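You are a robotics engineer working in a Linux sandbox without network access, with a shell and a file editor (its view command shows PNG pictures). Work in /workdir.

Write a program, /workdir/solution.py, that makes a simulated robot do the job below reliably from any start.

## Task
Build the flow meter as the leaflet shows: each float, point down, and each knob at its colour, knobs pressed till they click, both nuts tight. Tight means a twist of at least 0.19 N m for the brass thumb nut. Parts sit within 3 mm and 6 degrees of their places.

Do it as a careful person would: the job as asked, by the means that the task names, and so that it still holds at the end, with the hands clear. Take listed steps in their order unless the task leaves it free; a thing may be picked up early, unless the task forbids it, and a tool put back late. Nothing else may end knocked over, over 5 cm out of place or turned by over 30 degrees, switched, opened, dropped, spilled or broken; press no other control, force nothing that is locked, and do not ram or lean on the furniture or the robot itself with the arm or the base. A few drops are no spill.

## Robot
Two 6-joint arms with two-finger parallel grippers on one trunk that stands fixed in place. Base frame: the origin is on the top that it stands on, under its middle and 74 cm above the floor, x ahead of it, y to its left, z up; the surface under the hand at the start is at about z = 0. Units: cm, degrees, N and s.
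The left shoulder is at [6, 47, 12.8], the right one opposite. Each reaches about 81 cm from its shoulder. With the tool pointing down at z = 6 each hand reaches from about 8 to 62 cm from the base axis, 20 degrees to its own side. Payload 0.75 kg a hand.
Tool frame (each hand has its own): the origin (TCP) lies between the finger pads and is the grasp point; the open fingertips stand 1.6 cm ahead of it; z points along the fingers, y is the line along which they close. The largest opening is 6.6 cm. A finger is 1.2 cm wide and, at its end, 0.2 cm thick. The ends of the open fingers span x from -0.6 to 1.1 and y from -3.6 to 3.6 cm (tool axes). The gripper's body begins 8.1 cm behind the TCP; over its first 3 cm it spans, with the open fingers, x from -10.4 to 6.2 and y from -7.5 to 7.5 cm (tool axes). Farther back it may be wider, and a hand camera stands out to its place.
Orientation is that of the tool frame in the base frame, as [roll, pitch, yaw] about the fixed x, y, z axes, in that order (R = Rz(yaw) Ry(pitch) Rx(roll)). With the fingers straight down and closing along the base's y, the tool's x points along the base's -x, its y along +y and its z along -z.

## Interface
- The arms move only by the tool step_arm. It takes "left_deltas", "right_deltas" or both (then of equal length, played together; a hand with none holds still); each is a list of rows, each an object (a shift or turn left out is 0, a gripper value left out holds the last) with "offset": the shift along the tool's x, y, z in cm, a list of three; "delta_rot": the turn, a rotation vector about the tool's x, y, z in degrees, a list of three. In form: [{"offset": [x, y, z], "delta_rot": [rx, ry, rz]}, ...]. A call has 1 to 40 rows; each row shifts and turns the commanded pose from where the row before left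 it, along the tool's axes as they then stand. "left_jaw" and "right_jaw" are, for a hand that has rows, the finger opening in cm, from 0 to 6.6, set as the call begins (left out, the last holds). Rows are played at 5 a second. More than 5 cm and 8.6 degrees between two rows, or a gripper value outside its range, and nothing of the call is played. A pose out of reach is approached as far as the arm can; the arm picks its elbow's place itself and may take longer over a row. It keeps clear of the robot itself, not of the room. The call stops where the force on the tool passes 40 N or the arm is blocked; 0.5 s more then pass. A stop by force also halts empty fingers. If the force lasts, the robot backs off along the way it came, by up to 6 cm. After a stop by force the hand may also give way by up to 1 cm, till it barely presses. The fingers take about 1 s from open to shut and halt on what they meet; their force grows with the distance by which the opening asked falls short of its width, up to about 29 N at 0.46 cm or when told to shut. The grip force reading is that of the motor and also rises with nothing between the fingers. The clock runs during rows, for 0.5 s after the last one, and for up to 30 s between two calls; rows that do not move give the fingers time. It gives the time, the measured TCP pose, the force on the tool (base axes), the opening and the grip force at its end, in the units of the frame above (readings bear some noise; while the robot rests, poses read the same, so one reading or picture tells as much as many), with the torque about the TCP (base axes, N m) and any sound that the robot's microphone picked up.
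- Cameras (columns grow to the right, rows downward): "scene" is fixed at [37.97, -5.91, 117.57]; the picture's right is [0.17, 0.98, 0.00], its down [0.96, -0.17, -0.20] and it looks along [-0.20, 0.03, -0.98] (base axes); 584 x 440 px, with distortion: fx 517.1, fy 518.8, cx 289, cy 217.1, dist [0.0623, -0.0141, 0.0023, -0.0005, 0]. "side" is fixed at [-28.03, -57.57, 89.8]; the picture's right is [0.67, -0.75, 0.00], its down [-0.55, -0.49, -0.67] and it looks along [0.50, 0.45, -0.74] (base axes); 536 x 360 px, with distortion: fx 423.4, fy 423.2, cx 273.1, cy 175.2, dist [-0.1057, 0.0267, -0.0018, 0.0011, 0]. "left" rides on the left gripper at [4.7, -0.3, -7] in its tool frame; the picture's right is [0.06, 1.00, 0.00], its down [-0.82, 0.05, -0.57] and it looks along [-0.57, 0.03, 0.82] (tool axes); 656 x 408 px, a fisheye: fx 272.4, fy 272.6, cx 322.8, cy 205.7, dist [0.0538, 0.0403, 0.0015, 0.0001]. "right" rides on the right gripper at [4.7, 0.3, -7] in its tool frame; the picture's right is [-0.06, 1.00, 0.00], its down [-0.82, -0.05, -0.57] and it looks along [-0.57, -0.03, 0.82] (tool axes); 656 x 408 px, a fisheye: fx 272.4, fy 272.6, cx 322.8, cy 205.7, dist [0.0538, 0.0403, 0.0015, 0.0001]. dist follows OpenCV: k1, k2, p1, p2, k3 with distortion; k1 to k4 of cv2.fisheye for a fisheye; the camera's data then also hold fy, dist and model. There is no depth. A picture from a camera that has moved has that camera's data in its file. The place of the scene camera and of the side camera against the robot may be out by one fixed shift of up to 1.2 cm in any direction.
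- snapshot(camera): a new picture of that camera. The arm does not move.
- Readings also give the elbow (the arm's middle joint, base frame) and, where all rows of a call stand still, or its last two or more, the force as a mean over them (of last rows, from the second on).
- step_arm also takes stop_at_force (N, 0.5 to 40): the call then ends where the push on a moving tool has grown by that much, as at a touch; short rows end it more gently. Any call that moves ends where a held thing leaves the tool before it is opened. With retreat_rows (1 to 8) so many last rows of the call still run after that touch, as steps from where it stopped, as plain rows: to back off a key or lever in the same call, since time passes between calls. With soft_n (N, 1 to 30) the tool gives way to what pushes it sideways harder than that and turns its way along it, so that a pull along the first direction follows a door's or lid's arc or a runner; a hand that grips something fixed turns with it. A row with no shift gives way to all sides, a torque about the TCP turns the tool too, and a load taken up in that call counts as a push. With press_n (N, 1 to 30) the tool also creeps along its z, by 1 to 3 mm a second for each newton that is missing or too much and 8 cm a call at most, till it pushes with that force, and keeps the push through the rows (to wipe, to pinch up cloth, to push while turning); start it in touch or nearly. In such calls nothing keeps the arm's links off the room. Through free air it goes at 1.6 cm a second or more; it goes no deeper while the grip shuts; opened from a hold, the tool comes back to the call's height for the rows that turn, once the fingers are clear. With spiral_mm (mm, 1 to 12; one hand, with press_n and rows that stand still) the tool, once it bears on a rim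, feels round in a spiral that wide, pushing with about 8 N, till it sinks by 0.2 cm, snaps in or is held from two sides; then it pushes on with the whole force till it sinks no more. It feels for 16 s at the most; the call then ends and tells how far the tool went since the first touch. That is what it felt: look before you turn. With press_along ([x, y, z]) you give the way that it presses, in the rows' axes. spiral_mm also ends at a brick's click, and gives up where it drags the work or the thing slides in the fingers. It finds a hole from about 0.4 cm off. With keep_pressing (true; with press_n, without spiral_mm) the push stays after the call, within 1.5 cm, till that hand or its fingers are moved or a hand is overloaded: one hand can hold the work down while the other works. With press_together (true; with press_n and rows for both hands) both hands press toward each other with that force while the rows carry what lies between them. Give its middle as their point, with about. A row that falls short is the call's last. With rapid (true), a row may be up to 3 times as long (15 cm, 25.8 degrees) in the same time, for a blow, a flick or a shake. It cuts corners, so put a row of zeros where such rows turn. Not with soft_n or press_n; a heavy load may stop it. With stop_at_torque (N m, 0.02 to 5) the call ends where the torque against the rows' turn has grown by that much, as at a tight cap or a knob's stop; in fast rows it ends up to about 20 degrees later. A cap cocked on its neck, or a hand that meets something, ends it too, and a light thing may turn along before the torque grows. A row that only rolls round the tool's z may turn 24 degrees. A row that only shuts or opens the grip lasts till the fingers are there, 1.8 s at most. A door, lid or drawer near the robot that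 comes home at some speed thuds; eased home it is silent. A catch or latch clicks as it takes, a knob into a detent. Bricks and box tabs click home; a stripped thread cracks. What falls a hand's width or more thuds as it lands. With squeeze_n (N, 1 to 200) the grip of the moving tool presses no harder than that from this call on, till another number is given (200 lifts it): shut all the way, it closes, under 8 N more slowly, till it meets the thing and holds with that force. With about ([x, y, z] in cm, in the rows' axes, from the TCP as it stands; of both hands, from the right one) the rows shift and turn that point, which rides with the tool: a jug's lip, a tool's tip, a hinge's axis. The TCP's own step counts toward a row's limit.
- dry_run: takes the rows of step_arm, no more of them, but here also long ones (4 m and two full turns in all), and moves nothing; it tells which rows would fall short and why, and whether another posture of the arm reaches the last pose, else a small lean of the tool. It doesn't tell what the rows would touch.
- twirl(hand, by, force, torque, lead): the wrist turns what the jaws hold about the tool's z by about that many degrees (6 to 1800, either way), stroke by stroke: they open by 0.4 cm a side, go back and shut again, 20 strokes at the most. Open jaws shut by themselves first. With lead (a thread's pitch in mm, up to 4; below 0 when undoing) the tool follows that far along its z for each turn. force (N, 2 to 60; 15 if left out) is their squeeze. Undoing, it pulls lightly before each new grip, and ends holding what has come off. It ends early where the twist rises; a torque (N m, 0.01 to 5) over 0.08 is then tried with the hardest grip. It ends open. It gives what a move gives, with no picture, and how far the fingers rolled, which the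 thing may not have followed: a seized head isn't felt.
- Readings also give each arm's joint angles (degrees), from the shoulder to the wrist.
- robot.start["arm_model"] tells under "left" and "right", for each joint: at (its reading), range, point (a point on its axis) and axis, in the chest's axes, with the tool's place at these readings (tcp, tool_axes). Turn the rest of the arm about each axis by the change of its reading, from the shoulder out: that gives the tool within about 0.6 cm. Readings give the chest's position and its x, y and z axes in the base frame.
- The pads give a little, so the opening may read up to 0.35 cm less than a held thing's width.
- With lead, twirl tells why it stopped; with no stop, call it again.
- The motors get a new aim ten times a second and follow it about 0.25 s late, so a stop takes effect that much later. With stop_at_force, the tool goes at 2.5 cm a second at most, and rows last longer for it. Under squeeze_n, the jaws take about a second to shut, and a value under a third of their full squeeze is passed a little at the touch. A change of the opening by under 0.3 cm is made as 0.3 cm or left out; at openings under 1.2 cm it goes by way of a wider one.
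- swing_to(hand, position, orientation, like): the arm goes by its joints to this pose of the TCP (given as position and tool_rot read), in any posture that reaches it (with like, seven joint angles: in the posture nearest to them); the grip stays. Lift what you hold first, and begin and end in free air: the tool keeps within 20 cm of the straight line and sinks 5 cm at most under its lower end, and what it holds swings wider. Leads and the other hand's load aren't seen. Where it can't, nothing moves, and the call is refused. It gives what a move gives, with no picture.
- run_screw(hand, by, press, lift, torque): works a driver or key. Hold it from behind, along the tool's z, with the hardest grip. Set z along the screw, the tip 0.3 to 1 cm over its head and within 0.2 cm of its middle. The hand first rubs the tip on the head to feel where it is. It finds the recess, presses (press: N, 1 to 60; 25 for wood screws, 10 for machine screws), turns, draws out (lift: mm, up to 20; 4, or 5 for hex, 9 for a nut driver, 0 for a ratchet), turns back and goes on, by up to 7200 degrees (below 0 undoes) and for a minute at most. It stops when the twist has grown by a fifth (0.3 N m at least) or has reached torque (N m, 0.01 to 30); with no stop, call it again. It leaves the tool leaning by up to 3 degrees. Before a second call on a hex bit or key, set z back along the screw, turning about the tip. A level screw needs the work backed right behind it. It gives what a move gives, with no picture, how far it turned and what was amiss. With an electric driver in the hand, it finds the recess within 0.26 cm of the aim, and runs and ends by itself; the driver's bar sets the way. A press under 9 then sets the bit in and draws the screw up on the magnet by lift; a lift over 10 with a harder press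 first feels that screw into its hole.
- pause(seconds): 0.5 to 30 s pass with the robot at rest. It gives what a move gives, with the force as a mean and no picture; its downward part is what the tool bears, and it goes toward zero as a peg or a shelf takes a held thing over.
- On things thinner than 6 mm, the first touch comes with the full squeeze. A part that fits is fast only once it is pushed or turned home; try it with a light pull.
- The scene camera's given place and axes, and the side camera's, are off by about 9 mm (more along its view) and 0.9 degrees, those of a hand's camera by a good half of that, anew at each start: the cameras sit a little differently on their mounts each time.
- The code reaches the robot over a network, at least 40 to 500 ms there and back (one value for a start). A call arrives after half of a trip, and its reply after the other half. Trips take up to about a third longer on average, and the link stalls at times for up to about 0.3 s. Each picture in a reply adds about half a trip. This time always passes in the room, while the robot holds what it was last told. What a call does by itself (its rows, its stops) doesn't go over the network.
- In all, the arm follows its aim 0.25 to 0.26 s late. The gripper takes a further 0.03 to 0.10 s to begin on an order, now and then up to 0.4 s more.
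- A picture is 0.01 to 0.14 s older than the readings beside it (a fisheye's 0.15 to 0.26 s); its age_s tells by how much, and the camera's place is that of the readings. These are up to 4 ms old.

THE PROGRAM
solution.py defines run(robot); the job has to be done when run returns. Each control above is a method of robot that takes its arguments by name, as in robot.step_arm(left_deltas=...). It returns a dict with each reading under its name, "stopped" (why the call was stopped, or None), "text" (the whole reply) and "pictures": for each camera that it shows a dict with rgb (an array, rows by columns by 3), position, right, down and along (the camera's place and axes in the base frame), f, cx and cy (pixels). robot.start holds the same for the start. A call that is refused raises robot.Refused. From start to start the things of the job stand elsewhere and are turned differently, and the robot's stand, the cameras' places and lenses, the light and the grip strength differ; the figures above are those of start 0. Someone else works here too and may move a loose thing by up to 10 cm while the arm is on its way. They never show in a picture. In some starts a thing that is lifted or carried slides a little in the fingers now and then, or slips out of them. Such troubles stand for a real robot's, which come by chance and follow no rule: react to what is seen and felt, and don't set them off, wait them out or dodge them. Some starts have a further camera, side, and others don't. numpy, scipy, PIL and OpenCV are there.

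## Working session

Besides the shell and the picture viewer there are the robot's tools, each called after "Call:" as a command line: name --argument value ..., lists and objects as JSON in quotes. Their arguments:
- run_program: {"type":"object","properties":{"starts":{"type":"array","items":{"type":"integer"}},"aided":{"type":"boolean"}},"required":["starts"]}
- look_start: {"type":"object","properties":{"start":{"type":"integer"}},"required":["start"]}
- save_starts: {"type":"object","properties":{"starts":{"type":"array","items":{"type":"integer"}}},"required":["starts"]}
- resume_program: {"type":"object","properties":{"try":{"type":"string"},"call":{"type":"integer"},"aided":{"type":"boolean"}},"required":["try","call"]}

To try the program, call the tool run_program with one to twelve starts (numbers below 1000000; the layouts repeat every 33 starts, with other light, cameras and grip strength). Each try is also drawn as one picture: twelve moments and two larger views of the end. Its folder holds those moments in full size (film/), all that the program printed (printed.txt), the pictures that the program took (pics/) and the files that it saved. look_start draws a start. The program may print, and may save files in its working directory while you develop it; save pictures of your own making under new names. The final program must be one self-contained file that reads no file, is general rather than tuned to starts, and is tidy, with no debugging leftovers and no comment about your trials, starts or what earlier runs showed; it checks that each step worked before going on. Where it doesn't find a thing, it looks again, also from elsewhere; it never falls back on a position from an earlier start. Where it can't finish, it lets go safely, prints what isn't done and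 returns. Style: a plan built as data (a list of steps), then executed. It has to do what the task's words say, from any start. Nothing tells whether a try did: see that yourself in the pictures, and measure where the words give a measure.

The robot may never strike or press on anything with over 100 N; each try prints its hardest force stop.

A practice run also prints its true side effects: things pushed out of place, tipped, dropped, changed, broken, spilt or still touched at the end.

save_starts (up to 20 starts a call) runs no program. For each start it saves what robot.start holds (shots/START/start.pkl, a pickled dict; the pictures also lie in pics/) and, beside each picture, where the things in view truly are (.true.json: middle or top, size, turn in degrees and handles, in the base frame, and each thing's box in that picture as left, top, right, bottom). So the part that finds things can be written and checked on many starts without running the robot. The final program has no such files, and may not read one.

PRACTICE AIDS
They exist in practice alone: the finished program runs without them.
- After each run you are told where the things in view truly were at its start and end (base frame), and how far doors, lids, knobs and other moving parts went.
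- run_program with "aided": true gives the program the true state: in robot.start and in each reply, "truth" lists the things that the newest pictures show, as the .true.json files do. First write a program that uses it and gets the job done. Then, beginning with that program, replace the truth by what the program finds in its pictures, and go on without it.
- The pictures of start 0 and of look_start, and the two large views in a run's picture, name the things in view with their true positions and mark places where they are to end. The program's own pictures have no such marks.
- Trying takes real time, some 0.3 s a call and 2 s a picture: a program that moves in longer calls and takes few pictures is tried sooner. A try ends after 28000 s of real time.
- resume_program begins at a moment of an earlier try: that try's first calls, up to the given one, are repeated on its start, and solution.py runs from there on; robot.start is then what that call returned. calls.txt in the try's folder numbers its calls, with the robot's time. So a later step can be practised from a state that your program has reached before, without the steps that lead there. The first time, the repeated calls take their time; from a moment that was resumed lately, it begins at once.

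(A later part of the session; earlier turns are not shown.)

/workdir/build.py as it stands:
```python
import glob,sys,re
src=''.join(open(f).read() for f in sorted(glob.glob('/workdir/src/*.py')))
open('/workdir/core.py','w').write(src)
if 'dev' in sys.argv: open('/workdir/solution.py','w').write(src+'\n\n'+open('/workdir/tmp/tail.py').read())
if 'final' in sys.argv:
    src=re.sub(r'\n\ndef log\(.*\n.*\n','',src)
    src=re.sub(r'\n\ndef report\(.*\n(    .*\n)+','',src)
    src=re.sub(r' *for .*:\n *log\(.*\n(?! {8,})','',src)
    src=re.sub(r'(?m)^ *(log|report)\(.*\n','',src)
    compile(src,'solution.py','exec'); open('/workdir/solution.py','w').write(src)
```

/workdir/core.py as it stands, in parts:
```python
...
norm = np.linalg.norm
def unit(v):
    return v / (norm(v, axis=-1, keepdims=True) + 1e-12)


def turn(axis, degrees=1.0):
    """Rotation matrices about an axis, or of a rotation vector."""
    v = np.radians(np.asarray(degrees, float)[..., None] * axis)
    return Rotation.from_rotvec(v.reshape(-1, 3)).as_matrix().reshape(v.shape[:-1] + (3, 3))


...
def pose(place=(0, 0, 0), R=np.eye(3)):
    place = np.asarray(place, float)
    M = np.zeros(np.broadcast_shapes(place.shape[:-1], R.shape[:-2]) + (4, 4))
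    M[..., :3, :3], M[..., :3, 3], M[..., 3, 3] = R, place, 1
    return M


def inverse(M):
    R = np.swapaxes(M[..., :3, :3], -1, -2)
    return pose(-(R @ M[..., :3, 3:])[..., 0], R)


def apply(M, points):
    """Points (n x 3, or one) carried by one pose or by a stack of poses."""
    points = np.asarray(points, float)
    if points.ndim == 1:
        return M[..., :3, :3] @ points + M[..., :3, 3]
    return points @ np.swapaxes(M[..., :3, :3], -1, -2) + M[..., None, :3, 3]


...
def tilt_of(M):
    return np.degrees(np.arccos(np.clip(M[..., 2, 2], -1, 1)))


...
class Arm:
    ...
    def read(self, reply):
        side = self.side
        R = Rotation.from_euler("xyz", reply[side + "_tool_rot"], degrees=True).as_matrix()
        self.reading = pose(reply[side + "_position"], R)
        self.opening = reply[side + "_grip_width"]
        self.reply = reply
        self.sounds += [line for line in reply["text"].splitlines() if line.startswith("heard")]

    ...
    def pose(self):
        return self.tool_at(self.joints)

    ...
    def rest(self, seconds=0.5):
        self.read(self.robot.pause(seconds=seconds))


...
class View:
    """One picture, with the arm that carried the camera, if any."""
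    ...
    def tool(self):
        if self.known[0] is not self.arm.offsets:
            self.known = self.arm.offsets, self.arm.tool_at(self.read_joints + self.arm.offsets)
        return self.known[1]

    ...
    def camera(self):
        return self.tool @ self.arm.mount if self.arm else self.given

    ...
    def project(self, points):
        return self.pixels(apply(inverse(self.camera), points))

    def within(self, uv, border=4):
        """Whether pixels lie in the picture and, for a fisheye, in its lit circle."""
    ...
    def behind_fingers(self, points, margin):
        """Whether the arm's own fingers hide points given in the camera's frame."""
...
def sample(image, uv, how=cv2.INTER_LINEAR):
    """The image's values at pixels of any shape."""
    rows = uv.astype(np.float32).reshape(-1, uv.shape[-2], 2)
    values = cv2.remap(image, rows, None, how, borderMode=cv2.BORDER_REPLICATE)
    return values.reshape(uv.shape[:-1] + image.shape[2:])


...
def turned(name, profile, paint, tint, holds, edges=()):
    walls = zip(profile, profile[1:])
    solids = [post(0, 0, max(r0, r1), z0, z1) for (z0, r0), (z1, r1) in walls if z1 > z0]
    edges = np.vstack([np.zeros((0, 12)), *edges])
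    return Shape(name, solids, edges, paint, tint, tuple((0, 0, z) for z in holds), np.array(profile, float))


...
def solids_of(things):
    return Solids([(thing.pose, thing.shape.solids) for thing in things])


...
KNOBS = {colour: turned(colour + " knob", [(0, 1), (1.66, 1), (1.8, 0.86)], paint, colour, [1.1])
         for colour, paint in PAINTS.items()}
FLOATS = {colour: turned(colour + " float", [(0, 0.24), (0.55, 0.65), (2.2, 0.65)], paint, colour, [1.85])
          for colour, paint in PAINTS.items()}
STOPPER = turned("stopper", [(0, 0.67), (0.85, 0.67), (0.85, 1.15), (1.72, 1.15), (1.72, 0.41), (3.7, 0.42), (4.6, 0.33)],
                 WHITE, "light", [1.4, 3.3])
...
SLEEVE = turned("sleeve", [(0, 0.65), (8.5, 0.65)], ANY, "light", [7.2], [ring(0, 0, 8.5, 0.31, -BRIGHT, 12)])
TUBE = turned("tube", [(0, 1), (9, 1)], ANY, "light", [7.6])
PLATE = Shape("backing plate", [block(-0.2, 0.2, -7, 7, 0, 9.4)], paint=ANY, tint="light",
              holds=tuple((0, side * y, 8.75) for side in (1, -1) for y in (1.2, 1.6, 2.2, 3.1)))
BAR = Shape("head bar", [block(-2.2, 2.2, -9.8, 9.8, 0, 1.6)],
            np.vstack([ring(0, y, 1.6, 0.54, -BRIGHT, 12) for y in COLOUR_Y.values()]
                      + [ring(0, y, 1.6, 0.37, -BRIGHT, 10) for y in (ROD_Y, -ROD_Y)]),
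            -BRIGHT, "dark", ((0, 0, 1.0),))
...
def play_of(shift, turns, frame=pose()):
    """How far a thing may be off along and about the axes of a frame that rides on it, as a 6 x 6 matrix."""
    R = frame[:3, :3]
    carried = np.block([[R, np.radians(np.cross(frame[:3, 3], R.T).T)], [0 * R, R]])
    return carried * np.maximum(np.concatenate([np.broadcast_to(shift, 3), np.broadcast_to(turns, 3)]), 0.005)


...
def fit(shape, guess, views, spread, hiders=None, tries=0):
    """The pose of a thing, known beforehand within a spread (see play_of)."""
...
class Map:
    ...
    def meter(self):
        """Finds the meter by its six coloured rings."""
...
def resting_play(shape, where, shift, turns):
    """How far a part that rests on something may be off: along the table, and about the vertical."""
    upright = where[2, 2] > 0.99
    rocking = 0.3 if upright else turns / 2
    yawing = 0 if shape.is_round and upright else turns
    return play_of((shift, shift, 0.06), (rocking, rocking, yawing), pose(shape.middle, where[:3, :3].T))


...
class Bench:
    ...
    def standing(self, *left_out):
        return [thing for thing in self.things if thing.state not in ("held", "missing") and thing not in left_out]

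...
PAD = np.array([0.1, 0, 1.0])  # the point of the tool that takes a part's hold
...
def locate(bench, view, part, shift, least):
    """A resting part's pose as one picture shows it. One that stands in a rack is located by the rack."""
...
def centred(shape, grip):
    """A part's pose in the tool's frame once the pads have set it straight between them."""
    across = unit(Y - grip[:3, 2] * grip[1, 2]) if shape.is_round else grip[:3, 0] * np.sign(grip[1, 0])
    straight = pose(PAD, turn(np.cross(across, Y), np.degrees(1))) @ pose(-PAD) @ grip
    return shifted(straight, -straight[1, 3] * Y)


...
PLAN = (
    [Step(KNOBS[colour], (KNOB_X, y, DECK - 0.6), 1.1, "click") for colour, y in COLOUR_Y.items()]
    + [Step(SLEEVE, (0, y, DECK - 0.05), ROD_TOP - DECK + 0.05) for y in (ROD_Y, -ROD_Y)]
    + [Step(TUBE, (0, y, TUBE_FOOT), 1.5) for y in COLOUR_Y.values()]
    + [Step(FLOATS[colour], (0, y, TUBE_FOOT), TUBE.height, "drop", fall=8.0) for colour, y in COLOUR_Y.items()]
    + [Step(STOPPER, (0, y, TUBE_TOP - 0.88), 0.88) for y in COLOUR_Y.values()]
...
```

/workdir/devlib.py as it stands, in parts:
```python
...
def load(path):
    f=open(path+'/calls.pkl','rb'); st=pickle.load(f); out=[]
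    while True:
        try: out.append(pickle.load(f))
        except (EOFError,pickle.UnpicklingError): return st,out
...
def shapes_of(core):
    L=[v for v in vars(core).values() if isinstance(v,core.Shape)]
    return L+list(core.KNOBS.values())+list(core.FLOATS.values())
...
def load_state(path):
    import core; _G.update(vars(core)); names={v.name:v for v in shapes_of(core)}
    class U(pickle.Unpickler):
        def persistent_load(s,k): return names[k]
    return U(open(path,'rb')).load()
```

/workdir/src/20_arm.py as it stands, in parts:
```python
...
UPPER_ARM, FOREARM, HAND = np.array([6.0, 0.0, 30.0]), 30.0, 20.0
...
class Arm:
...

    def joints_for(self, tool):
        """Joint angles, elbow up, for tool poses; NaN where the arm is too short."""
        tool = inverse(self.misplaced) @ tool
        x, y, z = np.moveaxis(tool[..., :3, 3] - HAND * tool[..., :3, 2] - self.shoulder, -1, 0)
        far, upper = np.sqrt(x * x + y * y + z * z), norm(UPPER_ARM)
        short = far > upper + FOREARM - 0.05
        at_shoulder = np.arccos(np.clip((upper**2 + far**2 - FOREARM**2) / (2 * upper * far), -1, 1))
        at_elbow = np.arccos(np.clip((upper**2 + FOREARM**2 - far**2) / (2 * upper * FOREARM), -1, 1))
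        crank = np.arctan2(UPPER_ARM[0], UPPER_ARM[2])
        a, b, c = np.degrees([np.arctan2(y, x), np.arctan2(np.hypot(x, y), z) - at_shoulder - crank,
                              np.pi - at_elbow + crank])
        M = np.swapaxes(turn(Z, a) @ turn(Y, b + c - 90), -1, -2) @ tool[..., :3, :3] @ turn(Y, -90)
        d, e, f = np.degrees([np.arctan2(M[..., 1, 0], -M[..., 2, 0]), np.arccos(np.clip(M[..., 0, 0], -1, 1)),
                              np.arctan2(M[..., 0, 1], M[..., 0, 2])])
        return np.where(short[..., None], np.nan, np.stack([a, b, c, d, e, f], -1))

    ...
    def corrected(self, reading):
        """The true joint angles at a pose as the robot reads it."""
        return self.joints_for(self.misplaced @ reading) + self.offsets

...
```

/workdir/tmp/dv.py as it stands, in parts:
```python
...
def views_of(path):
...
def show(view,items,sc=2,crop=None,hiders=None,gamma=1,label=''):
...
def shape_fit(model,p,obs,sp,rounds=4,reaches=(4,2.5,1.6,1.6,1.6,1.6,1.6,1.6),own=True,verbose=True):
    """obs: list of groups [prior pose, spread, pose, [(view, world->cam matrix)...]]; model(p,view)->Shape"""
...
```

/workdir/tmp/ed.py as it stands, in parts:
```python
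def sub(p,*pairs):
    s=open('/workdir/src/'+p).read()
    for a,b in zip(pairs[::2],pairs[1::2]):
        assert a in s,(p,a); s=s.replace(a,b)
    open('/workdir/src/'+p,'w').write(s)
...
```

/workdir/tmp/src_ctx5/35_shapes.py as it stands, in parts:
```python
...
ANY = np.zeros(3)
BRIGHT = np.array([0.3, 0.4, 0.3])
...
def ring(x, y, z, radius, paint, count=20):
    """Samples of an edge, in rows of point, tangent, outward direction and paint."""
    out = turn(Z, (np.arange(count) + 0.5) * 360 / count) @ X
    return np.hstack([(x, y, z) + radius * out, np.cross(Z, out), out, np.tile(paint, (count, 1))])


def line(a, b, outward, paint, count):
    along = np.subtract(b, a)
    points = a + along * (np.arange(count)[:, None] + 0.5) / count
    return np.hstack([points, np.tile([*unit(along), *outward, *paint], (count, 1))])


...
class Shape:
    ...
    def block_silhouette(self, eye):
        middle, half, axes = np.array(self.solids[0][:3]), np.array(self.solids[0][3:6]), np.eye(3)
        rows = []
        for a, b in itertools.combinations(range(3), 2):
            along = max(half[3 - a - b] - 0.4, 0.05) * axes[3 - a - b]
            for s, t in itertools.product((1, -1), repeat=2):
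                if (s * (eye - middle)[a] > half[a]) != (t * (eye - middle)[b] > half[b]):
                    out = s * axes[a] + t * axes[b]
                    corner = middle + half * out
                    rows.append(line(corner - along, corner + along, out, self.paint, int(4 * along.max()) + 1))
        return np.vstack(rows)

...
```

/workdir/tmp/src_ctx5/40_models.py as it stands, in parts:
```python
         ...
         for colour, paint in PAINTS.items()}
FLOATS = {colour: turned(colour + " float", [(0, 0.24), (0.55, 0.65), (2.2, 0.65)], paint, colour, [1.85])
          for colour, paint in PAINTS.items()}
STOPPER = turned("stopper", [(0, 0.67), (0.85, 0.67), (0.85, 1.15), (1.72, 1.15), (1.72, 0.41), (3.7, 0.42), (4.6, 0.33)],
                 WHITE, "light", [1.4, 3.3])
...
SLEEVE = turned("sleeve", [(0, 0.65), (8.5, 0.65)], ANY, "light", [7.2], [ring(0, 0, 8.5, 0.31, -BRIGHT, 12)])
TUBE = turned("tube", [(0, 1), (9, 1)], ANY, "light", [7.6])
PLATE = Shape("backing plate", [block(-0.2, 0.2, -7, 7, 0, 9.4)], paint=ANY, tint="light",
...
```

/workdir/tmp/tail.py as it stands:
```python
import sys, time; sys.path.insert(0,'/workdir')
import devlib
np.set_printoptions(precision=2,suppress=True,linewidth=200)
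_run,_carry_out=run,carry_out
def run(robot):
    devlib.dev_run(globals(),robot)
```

```bash
cd /workdir && grep -n -B8 -A28 'TROUBLE tube' runs/022_start23/log.txt | cut -c1-170; grep -h 'stroke\| nut \|^.*nut.*cost' runs/022_start3/log.txt | cut -c1-230
```

```text
185- 456   832 tube left cost 3.5 final True lean 30 30 at [38.88 16.6   5.03] opening 3.4
186- 459   838   rack 1.00/28 [-0.23  0.22 -0.01 -0.    0.    0.6 ]
187- 459   838   tube 0.68/35 [-0.29  0.06  0.   -0.1   1.09  0.6 ]
188- 463   844   rack 0.91/50 [-0.16  0.17 -0.   -0.01 -0.    0.64]
189- 463   844   tube 0.55/29 [-0.21  0.03 -0.01  0.25  0.75  0.64]
190- 464   846   grip off [-0.13 -0.03  0.07  0.06  0.62  0.74] width 1.88 force 32.5
191- 467   849   load 0.58/41 [-0.07 -0.    0.02  0.15 -2.78 -0.09] w 1.88 | err [ 0.15 -0.14 -0.07] tilt 1/0
192- 467   849   load 0.61/41 [-0.23 -0.01  0.14  0.18 -1.48 -0.11] w 1.88 | err [ 0.25 -0.23 -0.1 ] tilt 0/0
193: 467   849 TROUBLE tube: the tube is held awkwardly
194- 474   860   load 0.46/32 [ 0.01  0.01  0.01 -0.13 -1.24  0.07] w 1.88 | err [ 0.11 -0.09  0.13] tilt 1/1
195- 474   860   load 0.52/35 [-0.22  0.01  0.31 -0.24 -6.96  0.13] w 1.88 | err [ 0.11 -0.74 -0.  ] tilt 7/1
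196- 477   863   load 0.52/37 [ 0.03  0.   -0.03  0.07  1.44 -0.04] w 1.88 | err [0.09 0.05 0.12] tilt 1/2
197- 477   863   load 0.55/38 [ 0.    0.    0.01 -0.18 -7.57  0.09] w 1.88 | err [ 0.1  -0.46  0.12] tilt 8/2
198- 480   868   down [ 0.16  0.07  0.11  0.04 -0.21] F [-1.8, 1.9, 4.4] 1.88 
199- 484   879 tube right cost 0.8 final True lean 0 0 at [12.   0.   4.5] opening 3.4
200- 487   888   tube 0.74/55 [ 0.02 -0.18 -0.01 -0.11 -0.01 -0.  ] | err [ 0.12  0.06 -0.01] tilt 0/0
201- 494   898   tube 0.63/46 [0.04 0.05 0.03 0.   0.17 0.  ] | err [0.14 0.13 0.02] tilt 0/0
202- 495   899   grip off [ 0.11  0.11  0.14  0.09  0.01 -0.15] width 1.88 force 31.5
203- 498   902   load 0.63/44 [ 0.13  0.02  0.24  0.12 -1.   -0.01] w 1.88 | err [-0.03  0.06  0.13] tilt 1/1
204- 498   902   load 0.66/46 [-0.02 -0.01  0.47  0.02 -0.09  0.01] w 1.88 | err [ 0.07  0.09 -0.1 ] tilt 1/1
205- 501   909   load 0.75/53 [-0.03  0.01  0.03 -0.24  0.05 -0.  ] w 1.88 | err [-0.01  0.02  0.07] tilt 1/1
206- 501   909   load 0.76/54 [-0.04  0.01  0.05 -0.25  0.15 -0.  ] w 1.88 | err [-0.    0.03  0.05] tilt 1/1
207- 501   909   meter 0.91/144 [ 0.   -0.   -0.   -0.01  0.03  0.09]
208- 504   913   load 0.80/56 [-0.01  0.    0.02 -0.05  0.09 -0.  ] w 1.88 | err [-0.06  0.03  0.05] tilt 1/0
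209- 504   913   load 0.86/46 [-0.    0.01  1.75 -0.09 -0.41 -0.  ] w 1.88 | err [-0.06  0.04 -1.69] tilt 1/0
210- 504   913   meter 0.91/134 [ 0.    0.04 -0.01  0.01  0.03  0.04]
211- 511   924   settled [ 0.07  0.02  1.7  -0.07  0.36] F [-0.9, -1.4, 0.1] 1.88 
212- 512   925   plunged [ 0.05  0.01  0.91 -0.03 -0.12] F [0.7, 2.0, 0.7] 1.88 
213- 514   928   push 5 [-0.03  0.01  0.06  0.19 -0.11] F [0.0, 0.1, 7.8] 1.88 
214- 515   929   push 12 [-0.02  0.01  0.05  0.2  -0.21] F [-0.8, -0.1, 17.8] 1.88 
215- 516   931   push 16 [-0.01  0.02  0.04  0.21 -0.41] F [-0.4, 0.7, 20.3] 1.88 
216- 517   932   release [-0.01  0.02  0.07  0.2  -0.41] F [0.7, 0.6, 4.5] 1.88 
217- 521   936   seat 0.80/44 [-0.02  0.01  0.04  0.21 -0.03 -0.  ] | err [-0.03  0.02  0.06] tilt 0/0
218- 521   936 STEP 8 real 868
219- 523   943 red float left cost 2.8 final True lean 15 15 at [23.88 14.12  1.18] opening 2.7
220- 526   950   red float 0.72/26 [ 0.04  0.03 -0.02  0.   -0.02  0.  ] | err [0.15 0.   0.05] tilt 0/0
221- 530   955   red float 0.76/31 [ 0.06 -0.02 -0.05  0.01 -0.02  0.  ] | err [ 0.16 -0.05  0.01] tilt 0/0
 106   227 stock nut loose [ 21.55 -33.85   0.77] tilt 0
 106   227 stock nut loose [ 47.64 -37.97   0.66] tilt 1
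 178   360 stock nut loose [ 21.53 -33.87   0.78] tilt 0
 178   360 stock nut loose [ 47.67 -37.94   0.61] tilt 1
 799  1240 nut right cost 3.4 final True lean 22 23 at [ 21.53 -33.87   0.78] opening 3.3
 802  1247   nut 0.83/71 [ 0.06 -0.05 -0.04  0.01  0.01  0.  ]
 806  1252   nut 0.78/72 [ 0.04 -0.02 -0.02  0.01 -0.03  0.  ]
 828  1290   nut 0.82/70 [-0.02  0.04  0.54]
 834  1301   stroke 139 [0.08] [0. 0. 0.] [-0.01 -0.04  0.56]
 839  1311   stroke 140 [0.08, 0.04] [0. 0. 0.] [-0.    0.15  0.38]
 845  1323   stroke 140 [0.08, 0.04, 0.07] [0. 0. 0.] [-0.1   0.01  0.68]
 850  1333   stroke 140 [0.08, 0.04, 0.07, 0.06] [0. 0. 0.] [-0.05 -0.04  0.71]
 854  1342   stroke 140 [0.08, 0.04, 0.07, 0.06, 0.05] [0. 0. 0.] [-0.06  0.04  0.6 ]
 867  1358   stroke 140 [0.08, 0.04, 0.07, 0.06, 0.05] [ 0.    0.    0.    0.02 -0.03 -0.03 -0.02  0.01 -0.01 -0.02  0.  ] [-0.03  0.07  0.66]
 879  1372   stroke 140 [0.08, 0.04, 0.07, 0.06, 0.05] [-0.03 -0.02  0.01 -0.01 -0.02  0.   -0.01 -0.04 -0.02 -0.01 -0.06 -0.01 -0.05 -0.02] [-0.07  0.02  0.55]
 899  1392   stroke 120 [0.08, 0.04, 0.07, 0.06, 0.05] [-0.03 -0.04  0.01  0.1   0.12  0.2   0.21  0.24  0.24  0.2   0.16  0.01  0.16  0.16] [0.22 0.28 0.62]
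 910  1405   stroke -115 [0.08, 0.04, 0.07, 0.06, 0.05] [0.2  0.21 0.24 0.24 0.2  0.16 0.01 0.16 0.16 0.1  0.1  0.1  0.2  0.26] [0.   0.24 0.74]
 913  1407   nut 0.83/71 [0.02 0.02 0.  ]
 915  1414 nut right cost 1.2 final True lean 1 0 at [ 47.67 -37.94   0.61] opening 3.3
 918  1419   nut 0.79/67 [ 0.09 -0.01 -0.04  0.01  0.02  0.  ]
 922  1423   nut 0.74/63 [ 0.01 -0.02 -0.02 -0.02 -0.02 -0.  ]
 946  1455   nut 0.73/62 [-0.01 -0.08  0.56]
 950  1463   stroke 140 [0.07] [0. 0. 0.] [ 0.06 -0.05  0.61]
 956  1474   stroke 140 [0.07, 0.08] [0. 0. 0.] [-0.05 -0.01  0.67]
 961  1484   stroke 140 [0.07, 0.08, 0.08] [0. 0. 0.] [-0.03 -0.11  0.56]
 968  1497   stroke 140 [0.07, 0.08, 0.08, 0.09] [0. 0. 0.] [ 0.01 -0.06  0.7 ]
 972  1506   stroke 140 [0.07, 0.08, 0.08, 0.09, 0.07] [0. 0. 0.] [-0.08 -0.21  0.59]
 985  1521   stroke 140 [0.07, 0.08, 0.08, 0.09, 0.07] [ 0.    0.    0.   -0.01  0.04 -0.02 -0.02  0.01 -0.   -0.02 -0.01] [-0.02 -0.07  0.69]
 996  1534   stroke 140 [0.07, 0.08, 0.08, 0.09, 0.07] [-0.02 -0.02  0.01 -0.   -0.02 -0.01  0.04 -0.01 -0.    0.02  0.03 -0.03 -0.    0.04] [ 0.05 -0.11  0.53]
1016  1554   stroke 120 [0.07, 0.08, 0.08, 0.09, 0.07] [-0.01  0.01 -0.01  0.1   0.06  0.09  0.15  0.2   0.2   0.24  0.22  0.18  0.16  0.19] [-0.33  0.24  0.69]
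1030  1568   stroke -90 [0.07, 0.08, 0.08, 0.09, 0.07] [0.22 0.18 0.16 0.19 0.28 0.24 0.15 0.12 0.04 0.16 0.29 0.24 0.16 0.18] [-0.36  0.04  0.71]
1035  1573   stroke -135 [0.07, 0.08, 0.08, 0.09, 0.07] [0.18 0.16 0.19 0.28 0.24 0.15 0.12 0.04 0.16 0.29 0.24 0.16 0.18 0.28] [-0.2  -0.08  0.72]
1038  1575   nut 0.74/63 [ 0.07 -0.05  0.13]
```

```bash
cd /workdir && cat > tmp/ds.py <<'E'
# data set of in-hand pictures: (run, call, shape name, view, nominal load pose, true slide, hiders' things)
from dv import *
import glob
def states(run): return sorted(glob.glob('runs/%s/state_*.pkl'%run),key=lambda p:float(p.split('state_')[1][:-4]))
SH={'knob':KNOBS,'float':FLOATS,'stopper':STOPPER,'sleeve':SLEEVE,'tube':TUBE,'plate':PLATE,'bar':BAR}
def build(run):
    st,calls=load('runs/'+run); S=[load_state(f) for f in states(run)]; out=[]
    bench=S[0][0]; arms={a.side:a for a in bench.arms}
    m=bench.meter.pose[:3,3]; off=(m-np.array([round((m[0]-2)/5)*5+2,round(m[1]/5)*5,0]))*[1,1,0]
    last=None; hold={}
    for i,(n,kw,r) in enumerate(calls):
        if isinstance(r,str) or i+1<S[0][2]: continue
        b,k,_=[s for s in S if s[2]<=i][-1] if i>=S[0][2] else S[0]
        if n=='snapshot':
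            a=arms[kw['camera']]; last=View(r['pictures'][a.side],a)
            if a.side in hold:
                sh,g,i0,things=hold[a.side]; out.append(dict(run=run,call=i+1,grip_call=i0,name=sh.name,view=last,grip=g,things=things))
        elif 'left_position' in r:
            for a in arms.values():
                a.read(r)
                if kw.get(a.side+'_jaw')==0 and a.opening>.12 and len(kw[a.side+'_deltas'])==1 and calls[i-1][0]=='snapshot':
                    sh=PLAN[k].shape; C=[t for t in b.things if t.shape is sh and t.state in('loose','racked')]
                    if not C: continue
                    t=min(C,key=lambda t:norm((t.middle-a.pose[:3,3])[:2]))
                    if norm((t.middle-a.pose[:3,3])[:2])>3.5 or tilt_of(t.pose)>10: continue
                    if t.state=='racked': w=locate(b,last,t,.2,0)
                    else: w=fit(sh,t.pose,[last],resting_play(sh,t.pose,.25,3),None,600).pose
                    hold[a.side]=(sh,centred(sh,inverse(a.pose)@w),i+1,[(x.shape.name,x.pose) for x in b.standing(t)])
                elif kw.get(a.side+'_jaw',0)>0: hold.pop(a.side,None)
    return out
def shapes(): return {v.name:v for v in shapes_of(core)}
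if __name__=='__main__':
    core.log=lambda *a: None
    D=[]
    for run in sys.argv[2:]:
        d=build(run); D+=d; print(run,len(d))
    for d in D: d['view'].arm.robot=None; d['view'].arm.reply=None; d['view'].arm.load=None
    pickle.dump(D,open(sys.argv[1],'wb'))
E
time python3 tmp/ds.py tmp/hand.pkl 022_start{1,3,5,10,13,23} 021_start{1,5,8}; ls -la tmp/hand.pkl; df -h /workdir | tail -1; du -sh runs
```

```text
022_start1 43
022_start3 51
022_start5 40
022_start10 43
022_start13 59
022_start23 56
021_start1 10
021_start5 38
021_start8 42
-rw-r--r-- 1 agent agent 307522192 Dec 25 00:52 tmp/hand.pkl
/dev/vda        252G  5.4G   76G   7% /
2.9G	runs
real	0m9.918s
user	0m7.442s
sys	0m2.395s
```

```bash
cd /workdir && cat > tmp/ds2.py <<'E'
from ds import *
D=pickle.load(open('tmp/hand.pkl','rb')); N=shapes()
ims=[]
for key in sys.argv[1].split(','):
    L=[d for d in D if key in d['name'] and d['call']-d['grip_call']<8]
    L=L[::max(1,len(L)//4)][:4]
    for d in L:
        v=d['view']; sh=N[d['name']]; w=v.tool@d['grip']
        w=fit(sh,w,[v],play_of((.1,.02,.03),(.3,1,.3),inverse(d['grip'])@pose(PAD)),None,0).pose
        im=show(v,[(sh,w)],4,(110,130),label=d['run']+' %d'%d['call']); ims.append(im)
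cv2.imwrite('tmp/o.png',np.vstack([np.hstack(ims[i:i+4]) for i in range(0,len(ims)-3,4)]))
E
python3 tmp/ds2.py float,sleeve
```

```text
(no output)
```

View /workdir/tmp/o.png

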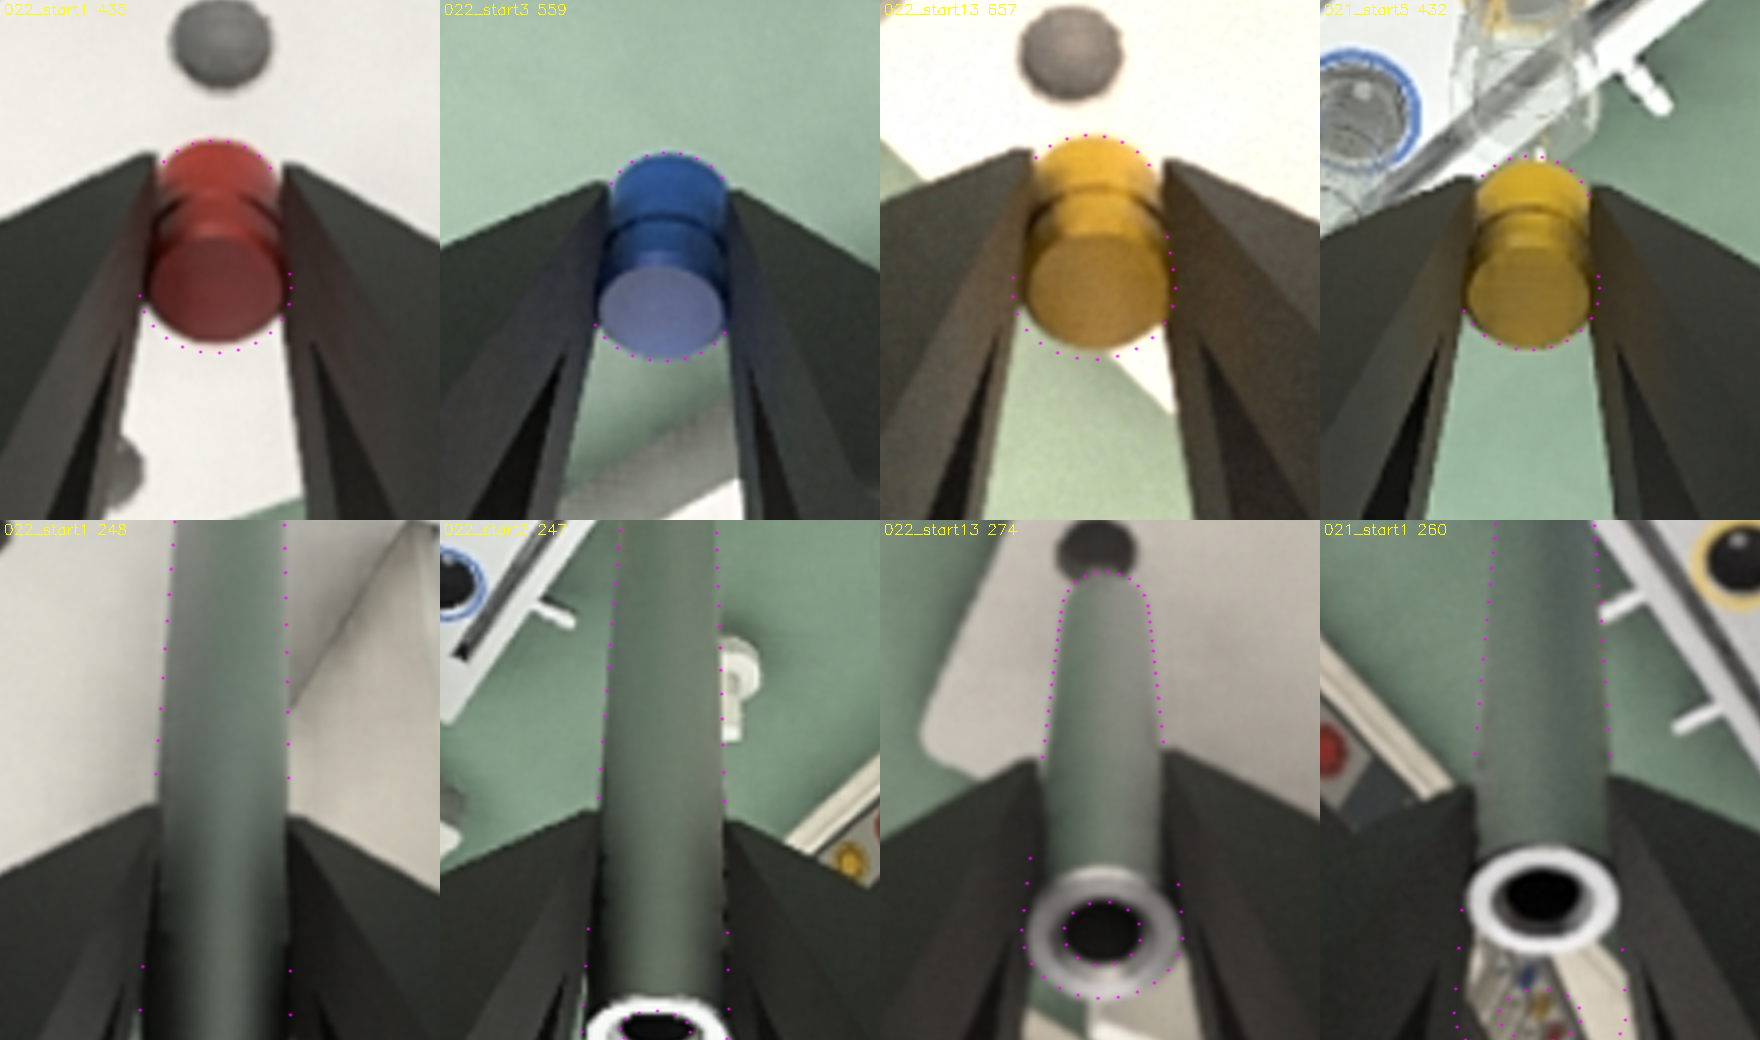

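```bash
cd /workdir && cat > tmp/ds3.py <<'E'
from ds import *
D=pickle.load(open('tmp/hand.pkl','rb')); N=shapes()
z=np.arange(-.3,9.3,.02); rows=[]
for d in D:
    if d['name']=='tube' and d['call']-d['grip_call']<8 and not (d['run']=='022_start23' and d['grip_call']==384):
        v=d['view']; w=v.tool@d['grip']; w=fit(TUBE,w,[v],play_of((.05,.02,.01),(.3,1,.3),inverse(d['grip'])@pose(PAD)),None,0).pose
        eye=apply(inverse(w),v.camera[:3,3]); b=np.degrees(np.arctan2(eye[1],eye[0]))
        P=(turn(Z,b+np.arange(-40,41,4.))@X)[:,None]+z[:,None]*Z
        g=sample(v.rgb.astype(np.float32).mean(2),v.project(apply(w,P.reshape(-1,3))).reshape(len(P),len(z),2),cv2.INTER_CUBIC).mean(0)
        rows.append(g/ndimage.median_filter(g,41))
rows=np.array(rows); im=np.uint8(np.clip((rows-.8)*640,0,255)); im=cv2.resize(im,None,fx=3,fy=8,interpolation=cv2.INTER_NEAREST)
im=np.vstack([im,np.zeros((20,im.shape[1]),np.uint8)])
for k in range(10): cv2.putText(im,'|%d'%k,(int((k+.3)/.02*3)-2,im.shape[0]-5),0,.5,255)
cv2.imwrite('tmp/o.png',im)
m=np.median(rows,0); print([(round(z[i],2),round(m[i],2)) for i in range(1,len(z)-1) if m[i]<m[i-1] and m[i]<=m[i+1] and m[i]<.98])
print(np.round([z[360+r[360:410].argmin()] for r in rows],2))
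E
python3 tmp/ds3.py
```

```text
[(np.float64(1.92), np.float32(0.94)), (np.float64(4.42), np.float32(0.9)), (np.float64(4.92), np.float32(0.98)), (np.float64(5.42), np.float32(0.97)), (np.float64(5.94), np.float32(0.96)), (np.float64(6.44), np.float32(0.95)), (np.float64(6.96), np.float32(0.78))]
[6.92 6.94 7.54 7.54 7.02 7.08 6.9  6.96 6.94 6.94 7.02 7.14 6.9  6.98 6.96 6.98 6.9  6.96 6.92 6.94 6.94 6.92 6.92 6.92 6.9  6.9  6.92 6.96 6.92 6.92 7.   7.   7.16 6.96 6.94 6.98 6.98 6.98 6.98 6.94 6.96 6.96 6.94
 6.92 6.92]
```

View /workdir/tmp/o.png

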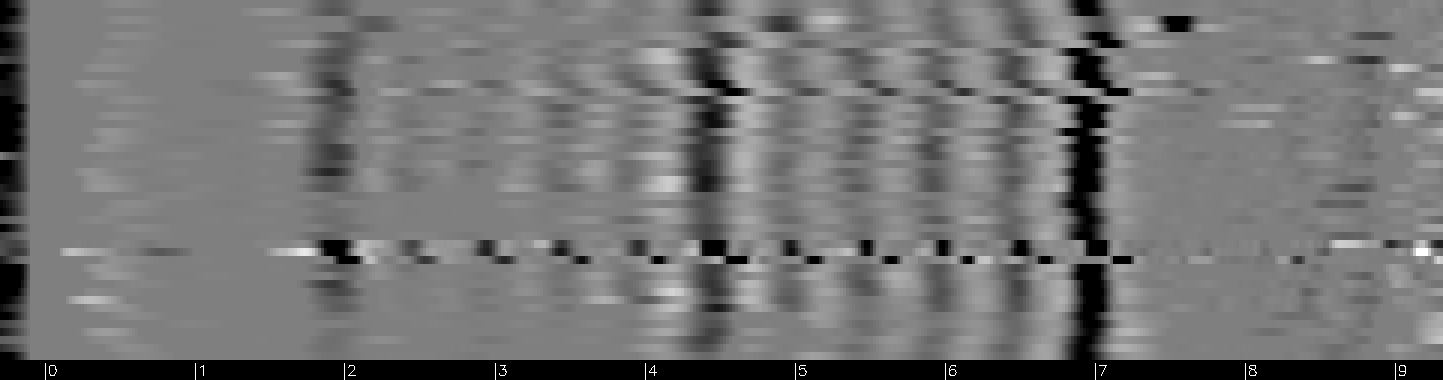

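```bash
cd /workdir && cat > tmp/ds4.py <<'E'
from ds import *
ims=[]
for run in ['022_start3','022_start23','022_start1']:
    st,A,V=views_of('runs/'+run); b,k,n=load_state(states(run)[0]); arms={a.side:a for a in b.arms}
    for t in b.things:
        if 'float' in t.shape.name:
            C=[]
            for v in V:
                if v.call>500: break
                if v.arm is not arms[v.arm.side]: v.arm=arms[v.arm.side]; v.known=(None,None)
                ray=t.middle-v.camera[:3,3]
                if v.within(v.project(t.middle),25) and not v.behind_fingers(apply(inverse(v.camera),t.middle)[None],.3)[0]: C.append((norm(ray)/np.hypot(*unit(ray)[:2])**2,v))
            v=min(C,key=lambda c:c[0])[1]; w=fit(t.shape,t.pose,[v],resting_play(t.shape,t.pose,.25,3),None,600).pose
            ims.append(show(v,[(t.shape,w)],8,(44,50),label='%s %d z%.1f'%(run[4:],v.call,t.pose[2,3])))
cv2.imwrite('tmp/o.png',np.vstack([np.hstack(ims[i:i+5]) for i in (0,4)]))
E
python3 tmp/ds4.py
```

```text
(no output)
```

View /workdir/tmp/o.png

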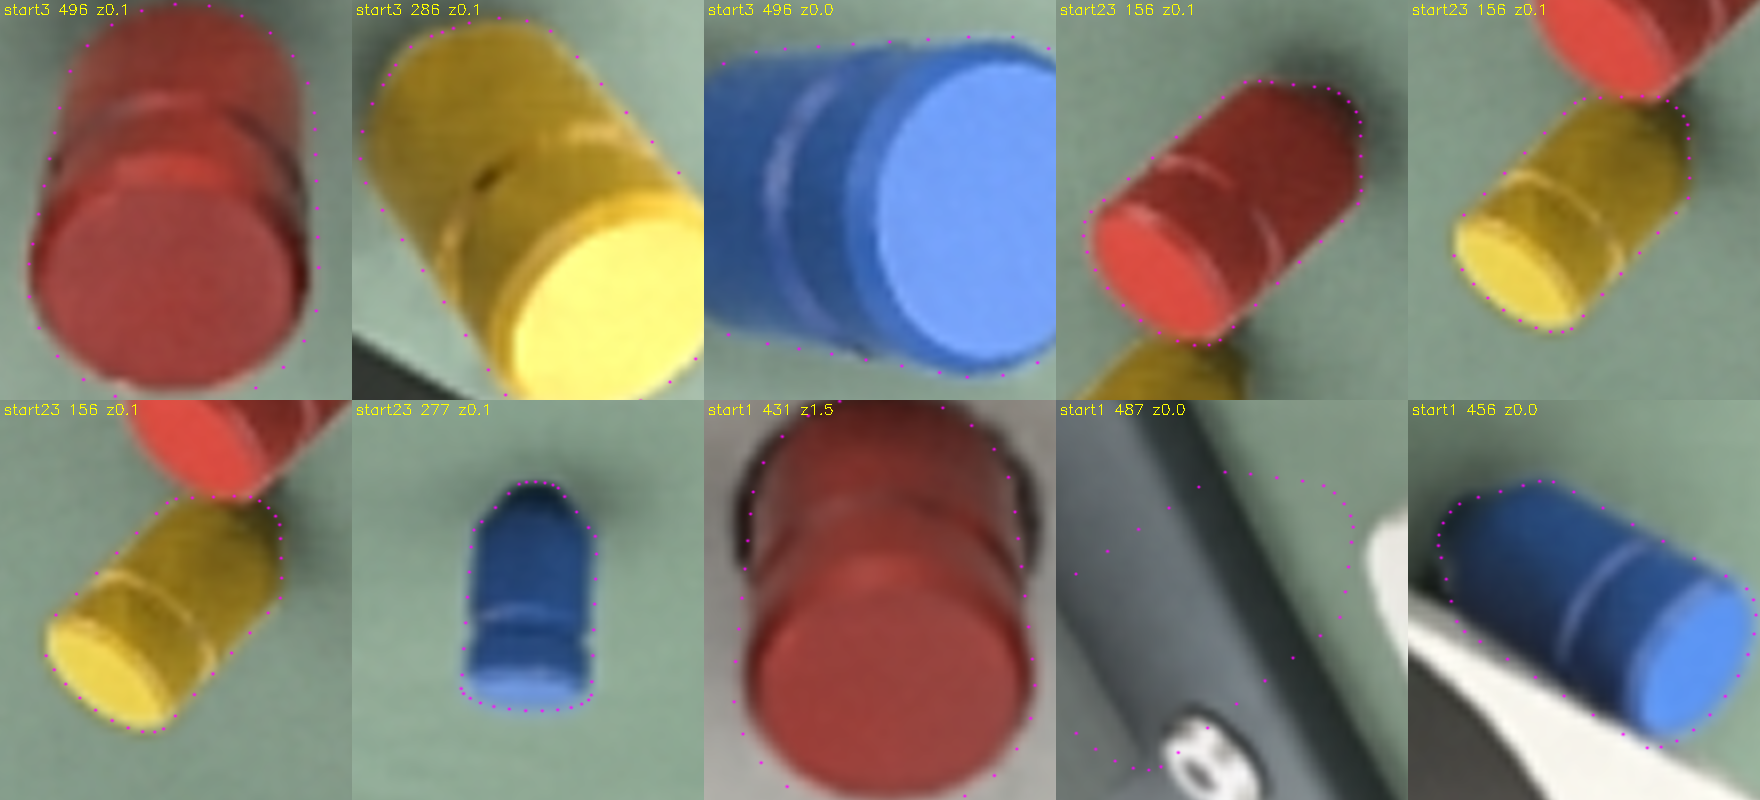

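```bash
cd /workdir && cat > tmp/ds5.py <<'E'
from ds import *
import os
core.log=lambda *a: None
if not os.path.exists('tmp/rest.pkl'):
    R=[]
    for run in ['022_start3','022_start23','022_start1','022_start10','021_start5','021_start8','022_start13']:
        st,A,V=views_of('runs/'+run); S=[load_state(f) for f in states(run)]; b=S[0][0]; arms={a.side:a for a in b.arms}
        for v in V:
            j=v.read_joints; v.arm=arms[v.arm.side]; v.known=(None,None)
        for i,t in enumerate(b.things):
            if t.state=='loose' and t.shape.is_round and tilt_of(t.pose)<10:
                until=max(s[2] for s in S if norm(s[0].things[i].pose-t.pose)<.3)+14; C=[]
                for v in V:
                    if v.call>until: break
                    c=apply(inverse(v.camera),t.middle)
                    if norm(c)<22 and v.within(v.project(t.middle),35) and not v.behind_fingers(c[None],.3)[0]: C.append(v)
                for v in C:
                    h=solids_of(b.standing(t)); f=fit(t.shape,t.pose,[v],resting_play(t.shape,t.pose,.25,3),h,400)
                    if f.support>.45: R.append((t.shape.name,v,f.pose,f.support))
        for a in b.arms: a.robot=a.reply=a.load=None
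    pickle.dump(R,open('tmp/rest.pkl','wb'))
R=pickle.load(open('tmp/rest.pkl','rb')); N=shapes()
def go(key,model,p,sp):
    obs=[]
    for name,v,w,s in R:
        if key in name:
            v.name=name; obs.append([w,np.array([.2,.2,.05,.2,.2,.01]),w,[(v,inverse(v.camera))]])
    print(key,len(obs)); shape_fit(model,p,obs[:40],sp,rounds=5,reaches=(3,2.5,1.6,1.6,1.6))
pt=lambda v:N[v.name].paint
go('float',lambda p,v:turned('f',[(0,p[0]),(p[1],p[2]),(p[3],p[2]),(p[4],p[5])],pt(v),'',[1]),[.24,.55,.65,2.1,2.2,.56],[.1,.1,.05,.1,.02,.1])
go('knob',lambda p,v:turned('f',[(0,p[0]),(p[1],p[2]),(p[3],p[4])],pt(v),'',[1]),[1,1.66,1,1.8,.86],[.05,.1,.05,.02,.1])
go('stopper',lambda p,v:turned('f',[(0,p[0]),(p[1],p[0]),(p[1],p[2]),(p[3],p[2]),(p[3],p[4]),(p[5],p[6]),(4.6,p[7])],pt(v),'',[1]),[.67,.85,1.15,1.72,.41,3.7,.42,.33],[.05,.1,.05,.1,.05,.2,.05,.05])
E
time python3 tmp/ds5.py
```

```text
float 106
rms 0.19 support 0.76 
p  [0.226, 0.501, 0.624, 2.14, 2.205, 0.587] 
sd [0.009, 0.009, 0.001, 0.008, 0.005, 0.005]
knob 53
rms 0.215 support 0.7 
p  [1.0, 1.643, 0.993, 1.792, 0.878] 
sd [0.001, 0.004, 0.001, 0.005, 0.006]
stopper 57
rms 0.205 support 0.83 
p  [0.666, 0.846, 1.157, 1.695, 0.441, 4.156, 0.415, 0.319] 
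sd [0.002, 0.004, 0.001, 0.003, 0.004, 0.011, 0.001, 0.001]
real	0m22.871s
user	0m20.682s
sys	0m2.400s
```

```bash
cd /workdir && cat tmp/ed.py && cat > tmp/e1.py <<'E'
from ed import *
sub('src/35_shapes.py','''def line(a, b, outward, paint, count):''','''def band(z, radius, count):
    """Samples of both edges of a thin dark line round a turned part."""
    edges = [ring(0, 0, z + 0.04 * side, radius, -BRIGHT, count) for side in (1, -1)]
    edges[0][:, 6:9], edges[1][:, 6:9] = Z, -Z
    return np.vstack(edges)


def line(a, b, outward, paint, count):''')
sub('src/35_shapes.py','''        rows = []
        for a, b in itertools.combinations(range(3), 2):''','''        rows = [np.zeros((0, 12))]
        for a, b in itertools.combinations(range(3), 2):''')
sub('src/40_models.py','[(0, 0.24), (0.55, 0.65), (2.2, 0.65)], paint, colour, [1.85])','[(0, 0.23), (0.5, 0.625), (2.13, 0.625), (2.2, 0.58)], paint, colour, [1.85])')
sub('src/40_models.py','[(0, 0.67), (0.85, 0.67), (0.85, 1.15), (1.72, 1.15), (1.72, 0.41), (3.7, 0.42), (4.6, 0.33)]','[(0, 0.67), (0.85, 0.67), (0.85, 1.15), (1.7, 1.15), (1.7, 0.43), (4.15, 0.42), (4.6, 0.32)]')
sub('src/40_models.py','''TUBE = turned("tube", [(0, 1), (9, 1)], ANY, "light", [7.6])''','''TUBE = turned("tube", [(0, 1), (9, 1)], ANY, "light", [7.6], [band(z, 1, count) for z, count in ((2, 8), (4.5, 12), (7, 24))])''')
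sub('src/20_arm.py','''    def joints_for(self, tool):
        """Joint angles, elbow up, for tool poses; NaN where the arm is too short."""''','''    def joints_for(self, tool, spare=0.05):
        """Joint angles, elbow up, for tool poses; NaN where the arm has not this much length to spare."""''')
sub('src/20_arm.py','short = far > upper + FOREARM - 0.05','short = far > upper + FOREARM - spare')
sub('src/20_arm.py','return self.joints_for(self.misplaced @ reading) + self.offsets','return self.joints_for(self.misplaced @ reading, -np.inf) + self.offsets')
E
python3 tmp/e1.py && python3 build.py && cat > tmp/ds6.py <<'E'
from ds import *
D=pickle.load(open('tmp/hand.pkl','rb')); N=shapes()
def go(key,model,p,sp):
    obs=[]
    for d in D:
        if key in d['name'] and d['call']-d['grip_call']<12 and d['run']!='021_start1' and not (d['run']=='022_start23' and d['grip_call']==384):
            v=d['view']; w=v.tool@d['grip']; w=fit(N[d['name']],w,[v],play_of((.1,.02,.02),(.3,1,.3),inverse(d['grip'])@pose(PAD)),None,200).pose
            obs.append([w,np.array([.1,.1,.03,.5,.5,.01]),w,[(v,inverse(v.camera))]])
    print(key,len(obs)); shape_fit(model,p,obs[:40],sp,rounds=5,reaches=(3,2.5,1.6,1.6,1.6))
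go('sleeve',lambda p,v:turned('f',[(0,p[0]),(p[3],p[0])],ANY,'',[1],[ring(0,0,p[3],p[1],-BRIGHT,12),ring(0,0,p[3],p[2],ANY,16)]),[.65,.31,.63,8.5],[.05,.05,.05,.05])
go('tube',lambda p,v:turned('f',[(0,p[0]),(p[3],p[0])],ANY,'',[1],[band(p[1],p[0],24),band(p[1]-2.5,p[0],12),ring(0,0,p[3],p[2],-BRIGHT,20),ring(0,0,p[3],p[4],BRIGHT,20)]),[1,7,.75,9,.98],[.05,.05,.1,.05,.05])
E
python3 tmp/ds6.py
```

```text
def sub(p,*pairs):
    s=open('/workdir/src/'+p).read()
    for a,b in zip(pairs[::2],pairs[1::2]):
        assert a in s,(p,a); s=s.replace(a,b)
    open('/workdir/src/'+p,'w').write(s)
def cut(p,a,b,new):
    s=open('/workdir/src/'+p).read(); i=s.index(a); j=s.index(b,i) if b else len(s); open('/workdir/src/'+p,'w').write(s[:i]+new+s[j:])Traceback (most recent call last):
  File "/workdir/tmp/e1.py", line 2, in <module>
    sub('src/35_shapes.py','''def line(a, b, outward, paint, count):''','''def band(z, radius, count):
    ~~~^^^^^^^^^^^^^^^^^^^^^^^^^^^^^^^^^^^^^^^^^^^^^^^^^^^^^^^^^^^^^^^^^^^^^^^^^^^^^^^^^^^^^^^^^^^^^^^
        """Samples of both edges of a thin dark line round a turned part."""
        ^^^^^^^^^^^^^^^^^^^^^^^^^^^^^^^^^^^^^^^^^^^^^^^^^^^^^^^^^^^^^^^^^^^^
    ...<4 lines>...
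    
    
    def line(a, b, outward, paint, count):''')
    ^^^^^^^^^^^^^^^^^^^^^^^^^^^^^^^^^^^^^^^^^^
  File "/workdir/tmp/ed.py", line 2, in sub
    s=open('/workdir/src/'+p).read()
      ~~~~^^^^^^^^^^^^^^^^^^^
FileNotFoundError: [Errno 2] No such file or directory: '/workdir/src/src/35_shapes.py'
python3.13: can't open file '/workdir/tmp/ds6.py': [Errno 2] No such file or directory
```

```bash
cd /workdir && sed -i "s#'src/#'#" tmp/e1.py && python3 tmp/e1.py && python3 build.py && cat > tmp/ds6.py <<'E'
from ds import *
D=pickle.load(open('tmp/hand.pkl','rb')); N=shapes()
def go(key,model,p,sp):
    obs=[]
    for d in D:
        if key in d['name'] and d['call']-d['grip_call']<12 and d['run']!='021_start1' and not (d['run']=='022_start23' and d['grip_call']==384):
            v=d['view']; w=v.tool@d['grip']; w=fit(N[d['name']],w,[v],play_of((.1,.02,.02),(.3,1,.3),inverse(d['grip'])@pose(PAD)),None,200).pose
            obs.append([w,np.array([.1,.1,.03,.5,.5,.01]),w,[(v,inverse(v.camera))]])
    print(key,len(obs)); shape_fit(model,p,obs[:40],sp,rounds=5,reaches=(3,2.5,1.6,1.6,1.6))
go('sleeve',lambda p,v:turned('f',[(0,p[0]),(p[3],p[0])],ANY,'',[1],[ring(0,0,p[3],p[1],-BRIGHT,12),ring(0,0,p[3],p[2],ANY,16)]),[.65,.31,.63,8.5],[.05,.05,.05,.05])
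go('tube',lambda p,v:turned('f',[(0,p[0]),(p[3],p[0])],ANY,'',[1],[band(p[1],p[0],24),band(p[1]-2.5,p[0],12),ring(0,0,p[3],p[2],-BRIGHT,20),ring(0,0,p[3],p[4],BRIGHT,20)]),[1,7,.75,9,.98],[.05,.05,.1,.05,.05])
E
python3 tmp/ds6.py
```

```text
sleeve 44
rms 0.341 support 0.55 
p  [0.642, 0.309, 0.63, 8.51] 
sd [0.001, 0.001, 0.001, 0.003]
tube 63
rms 0.377 support 0.52 
p  [1.018, 7.012, 0.714, 8.982, 1.02] 
sd [0.001, 0.005, 0.001, 0.004, 0.001]
```

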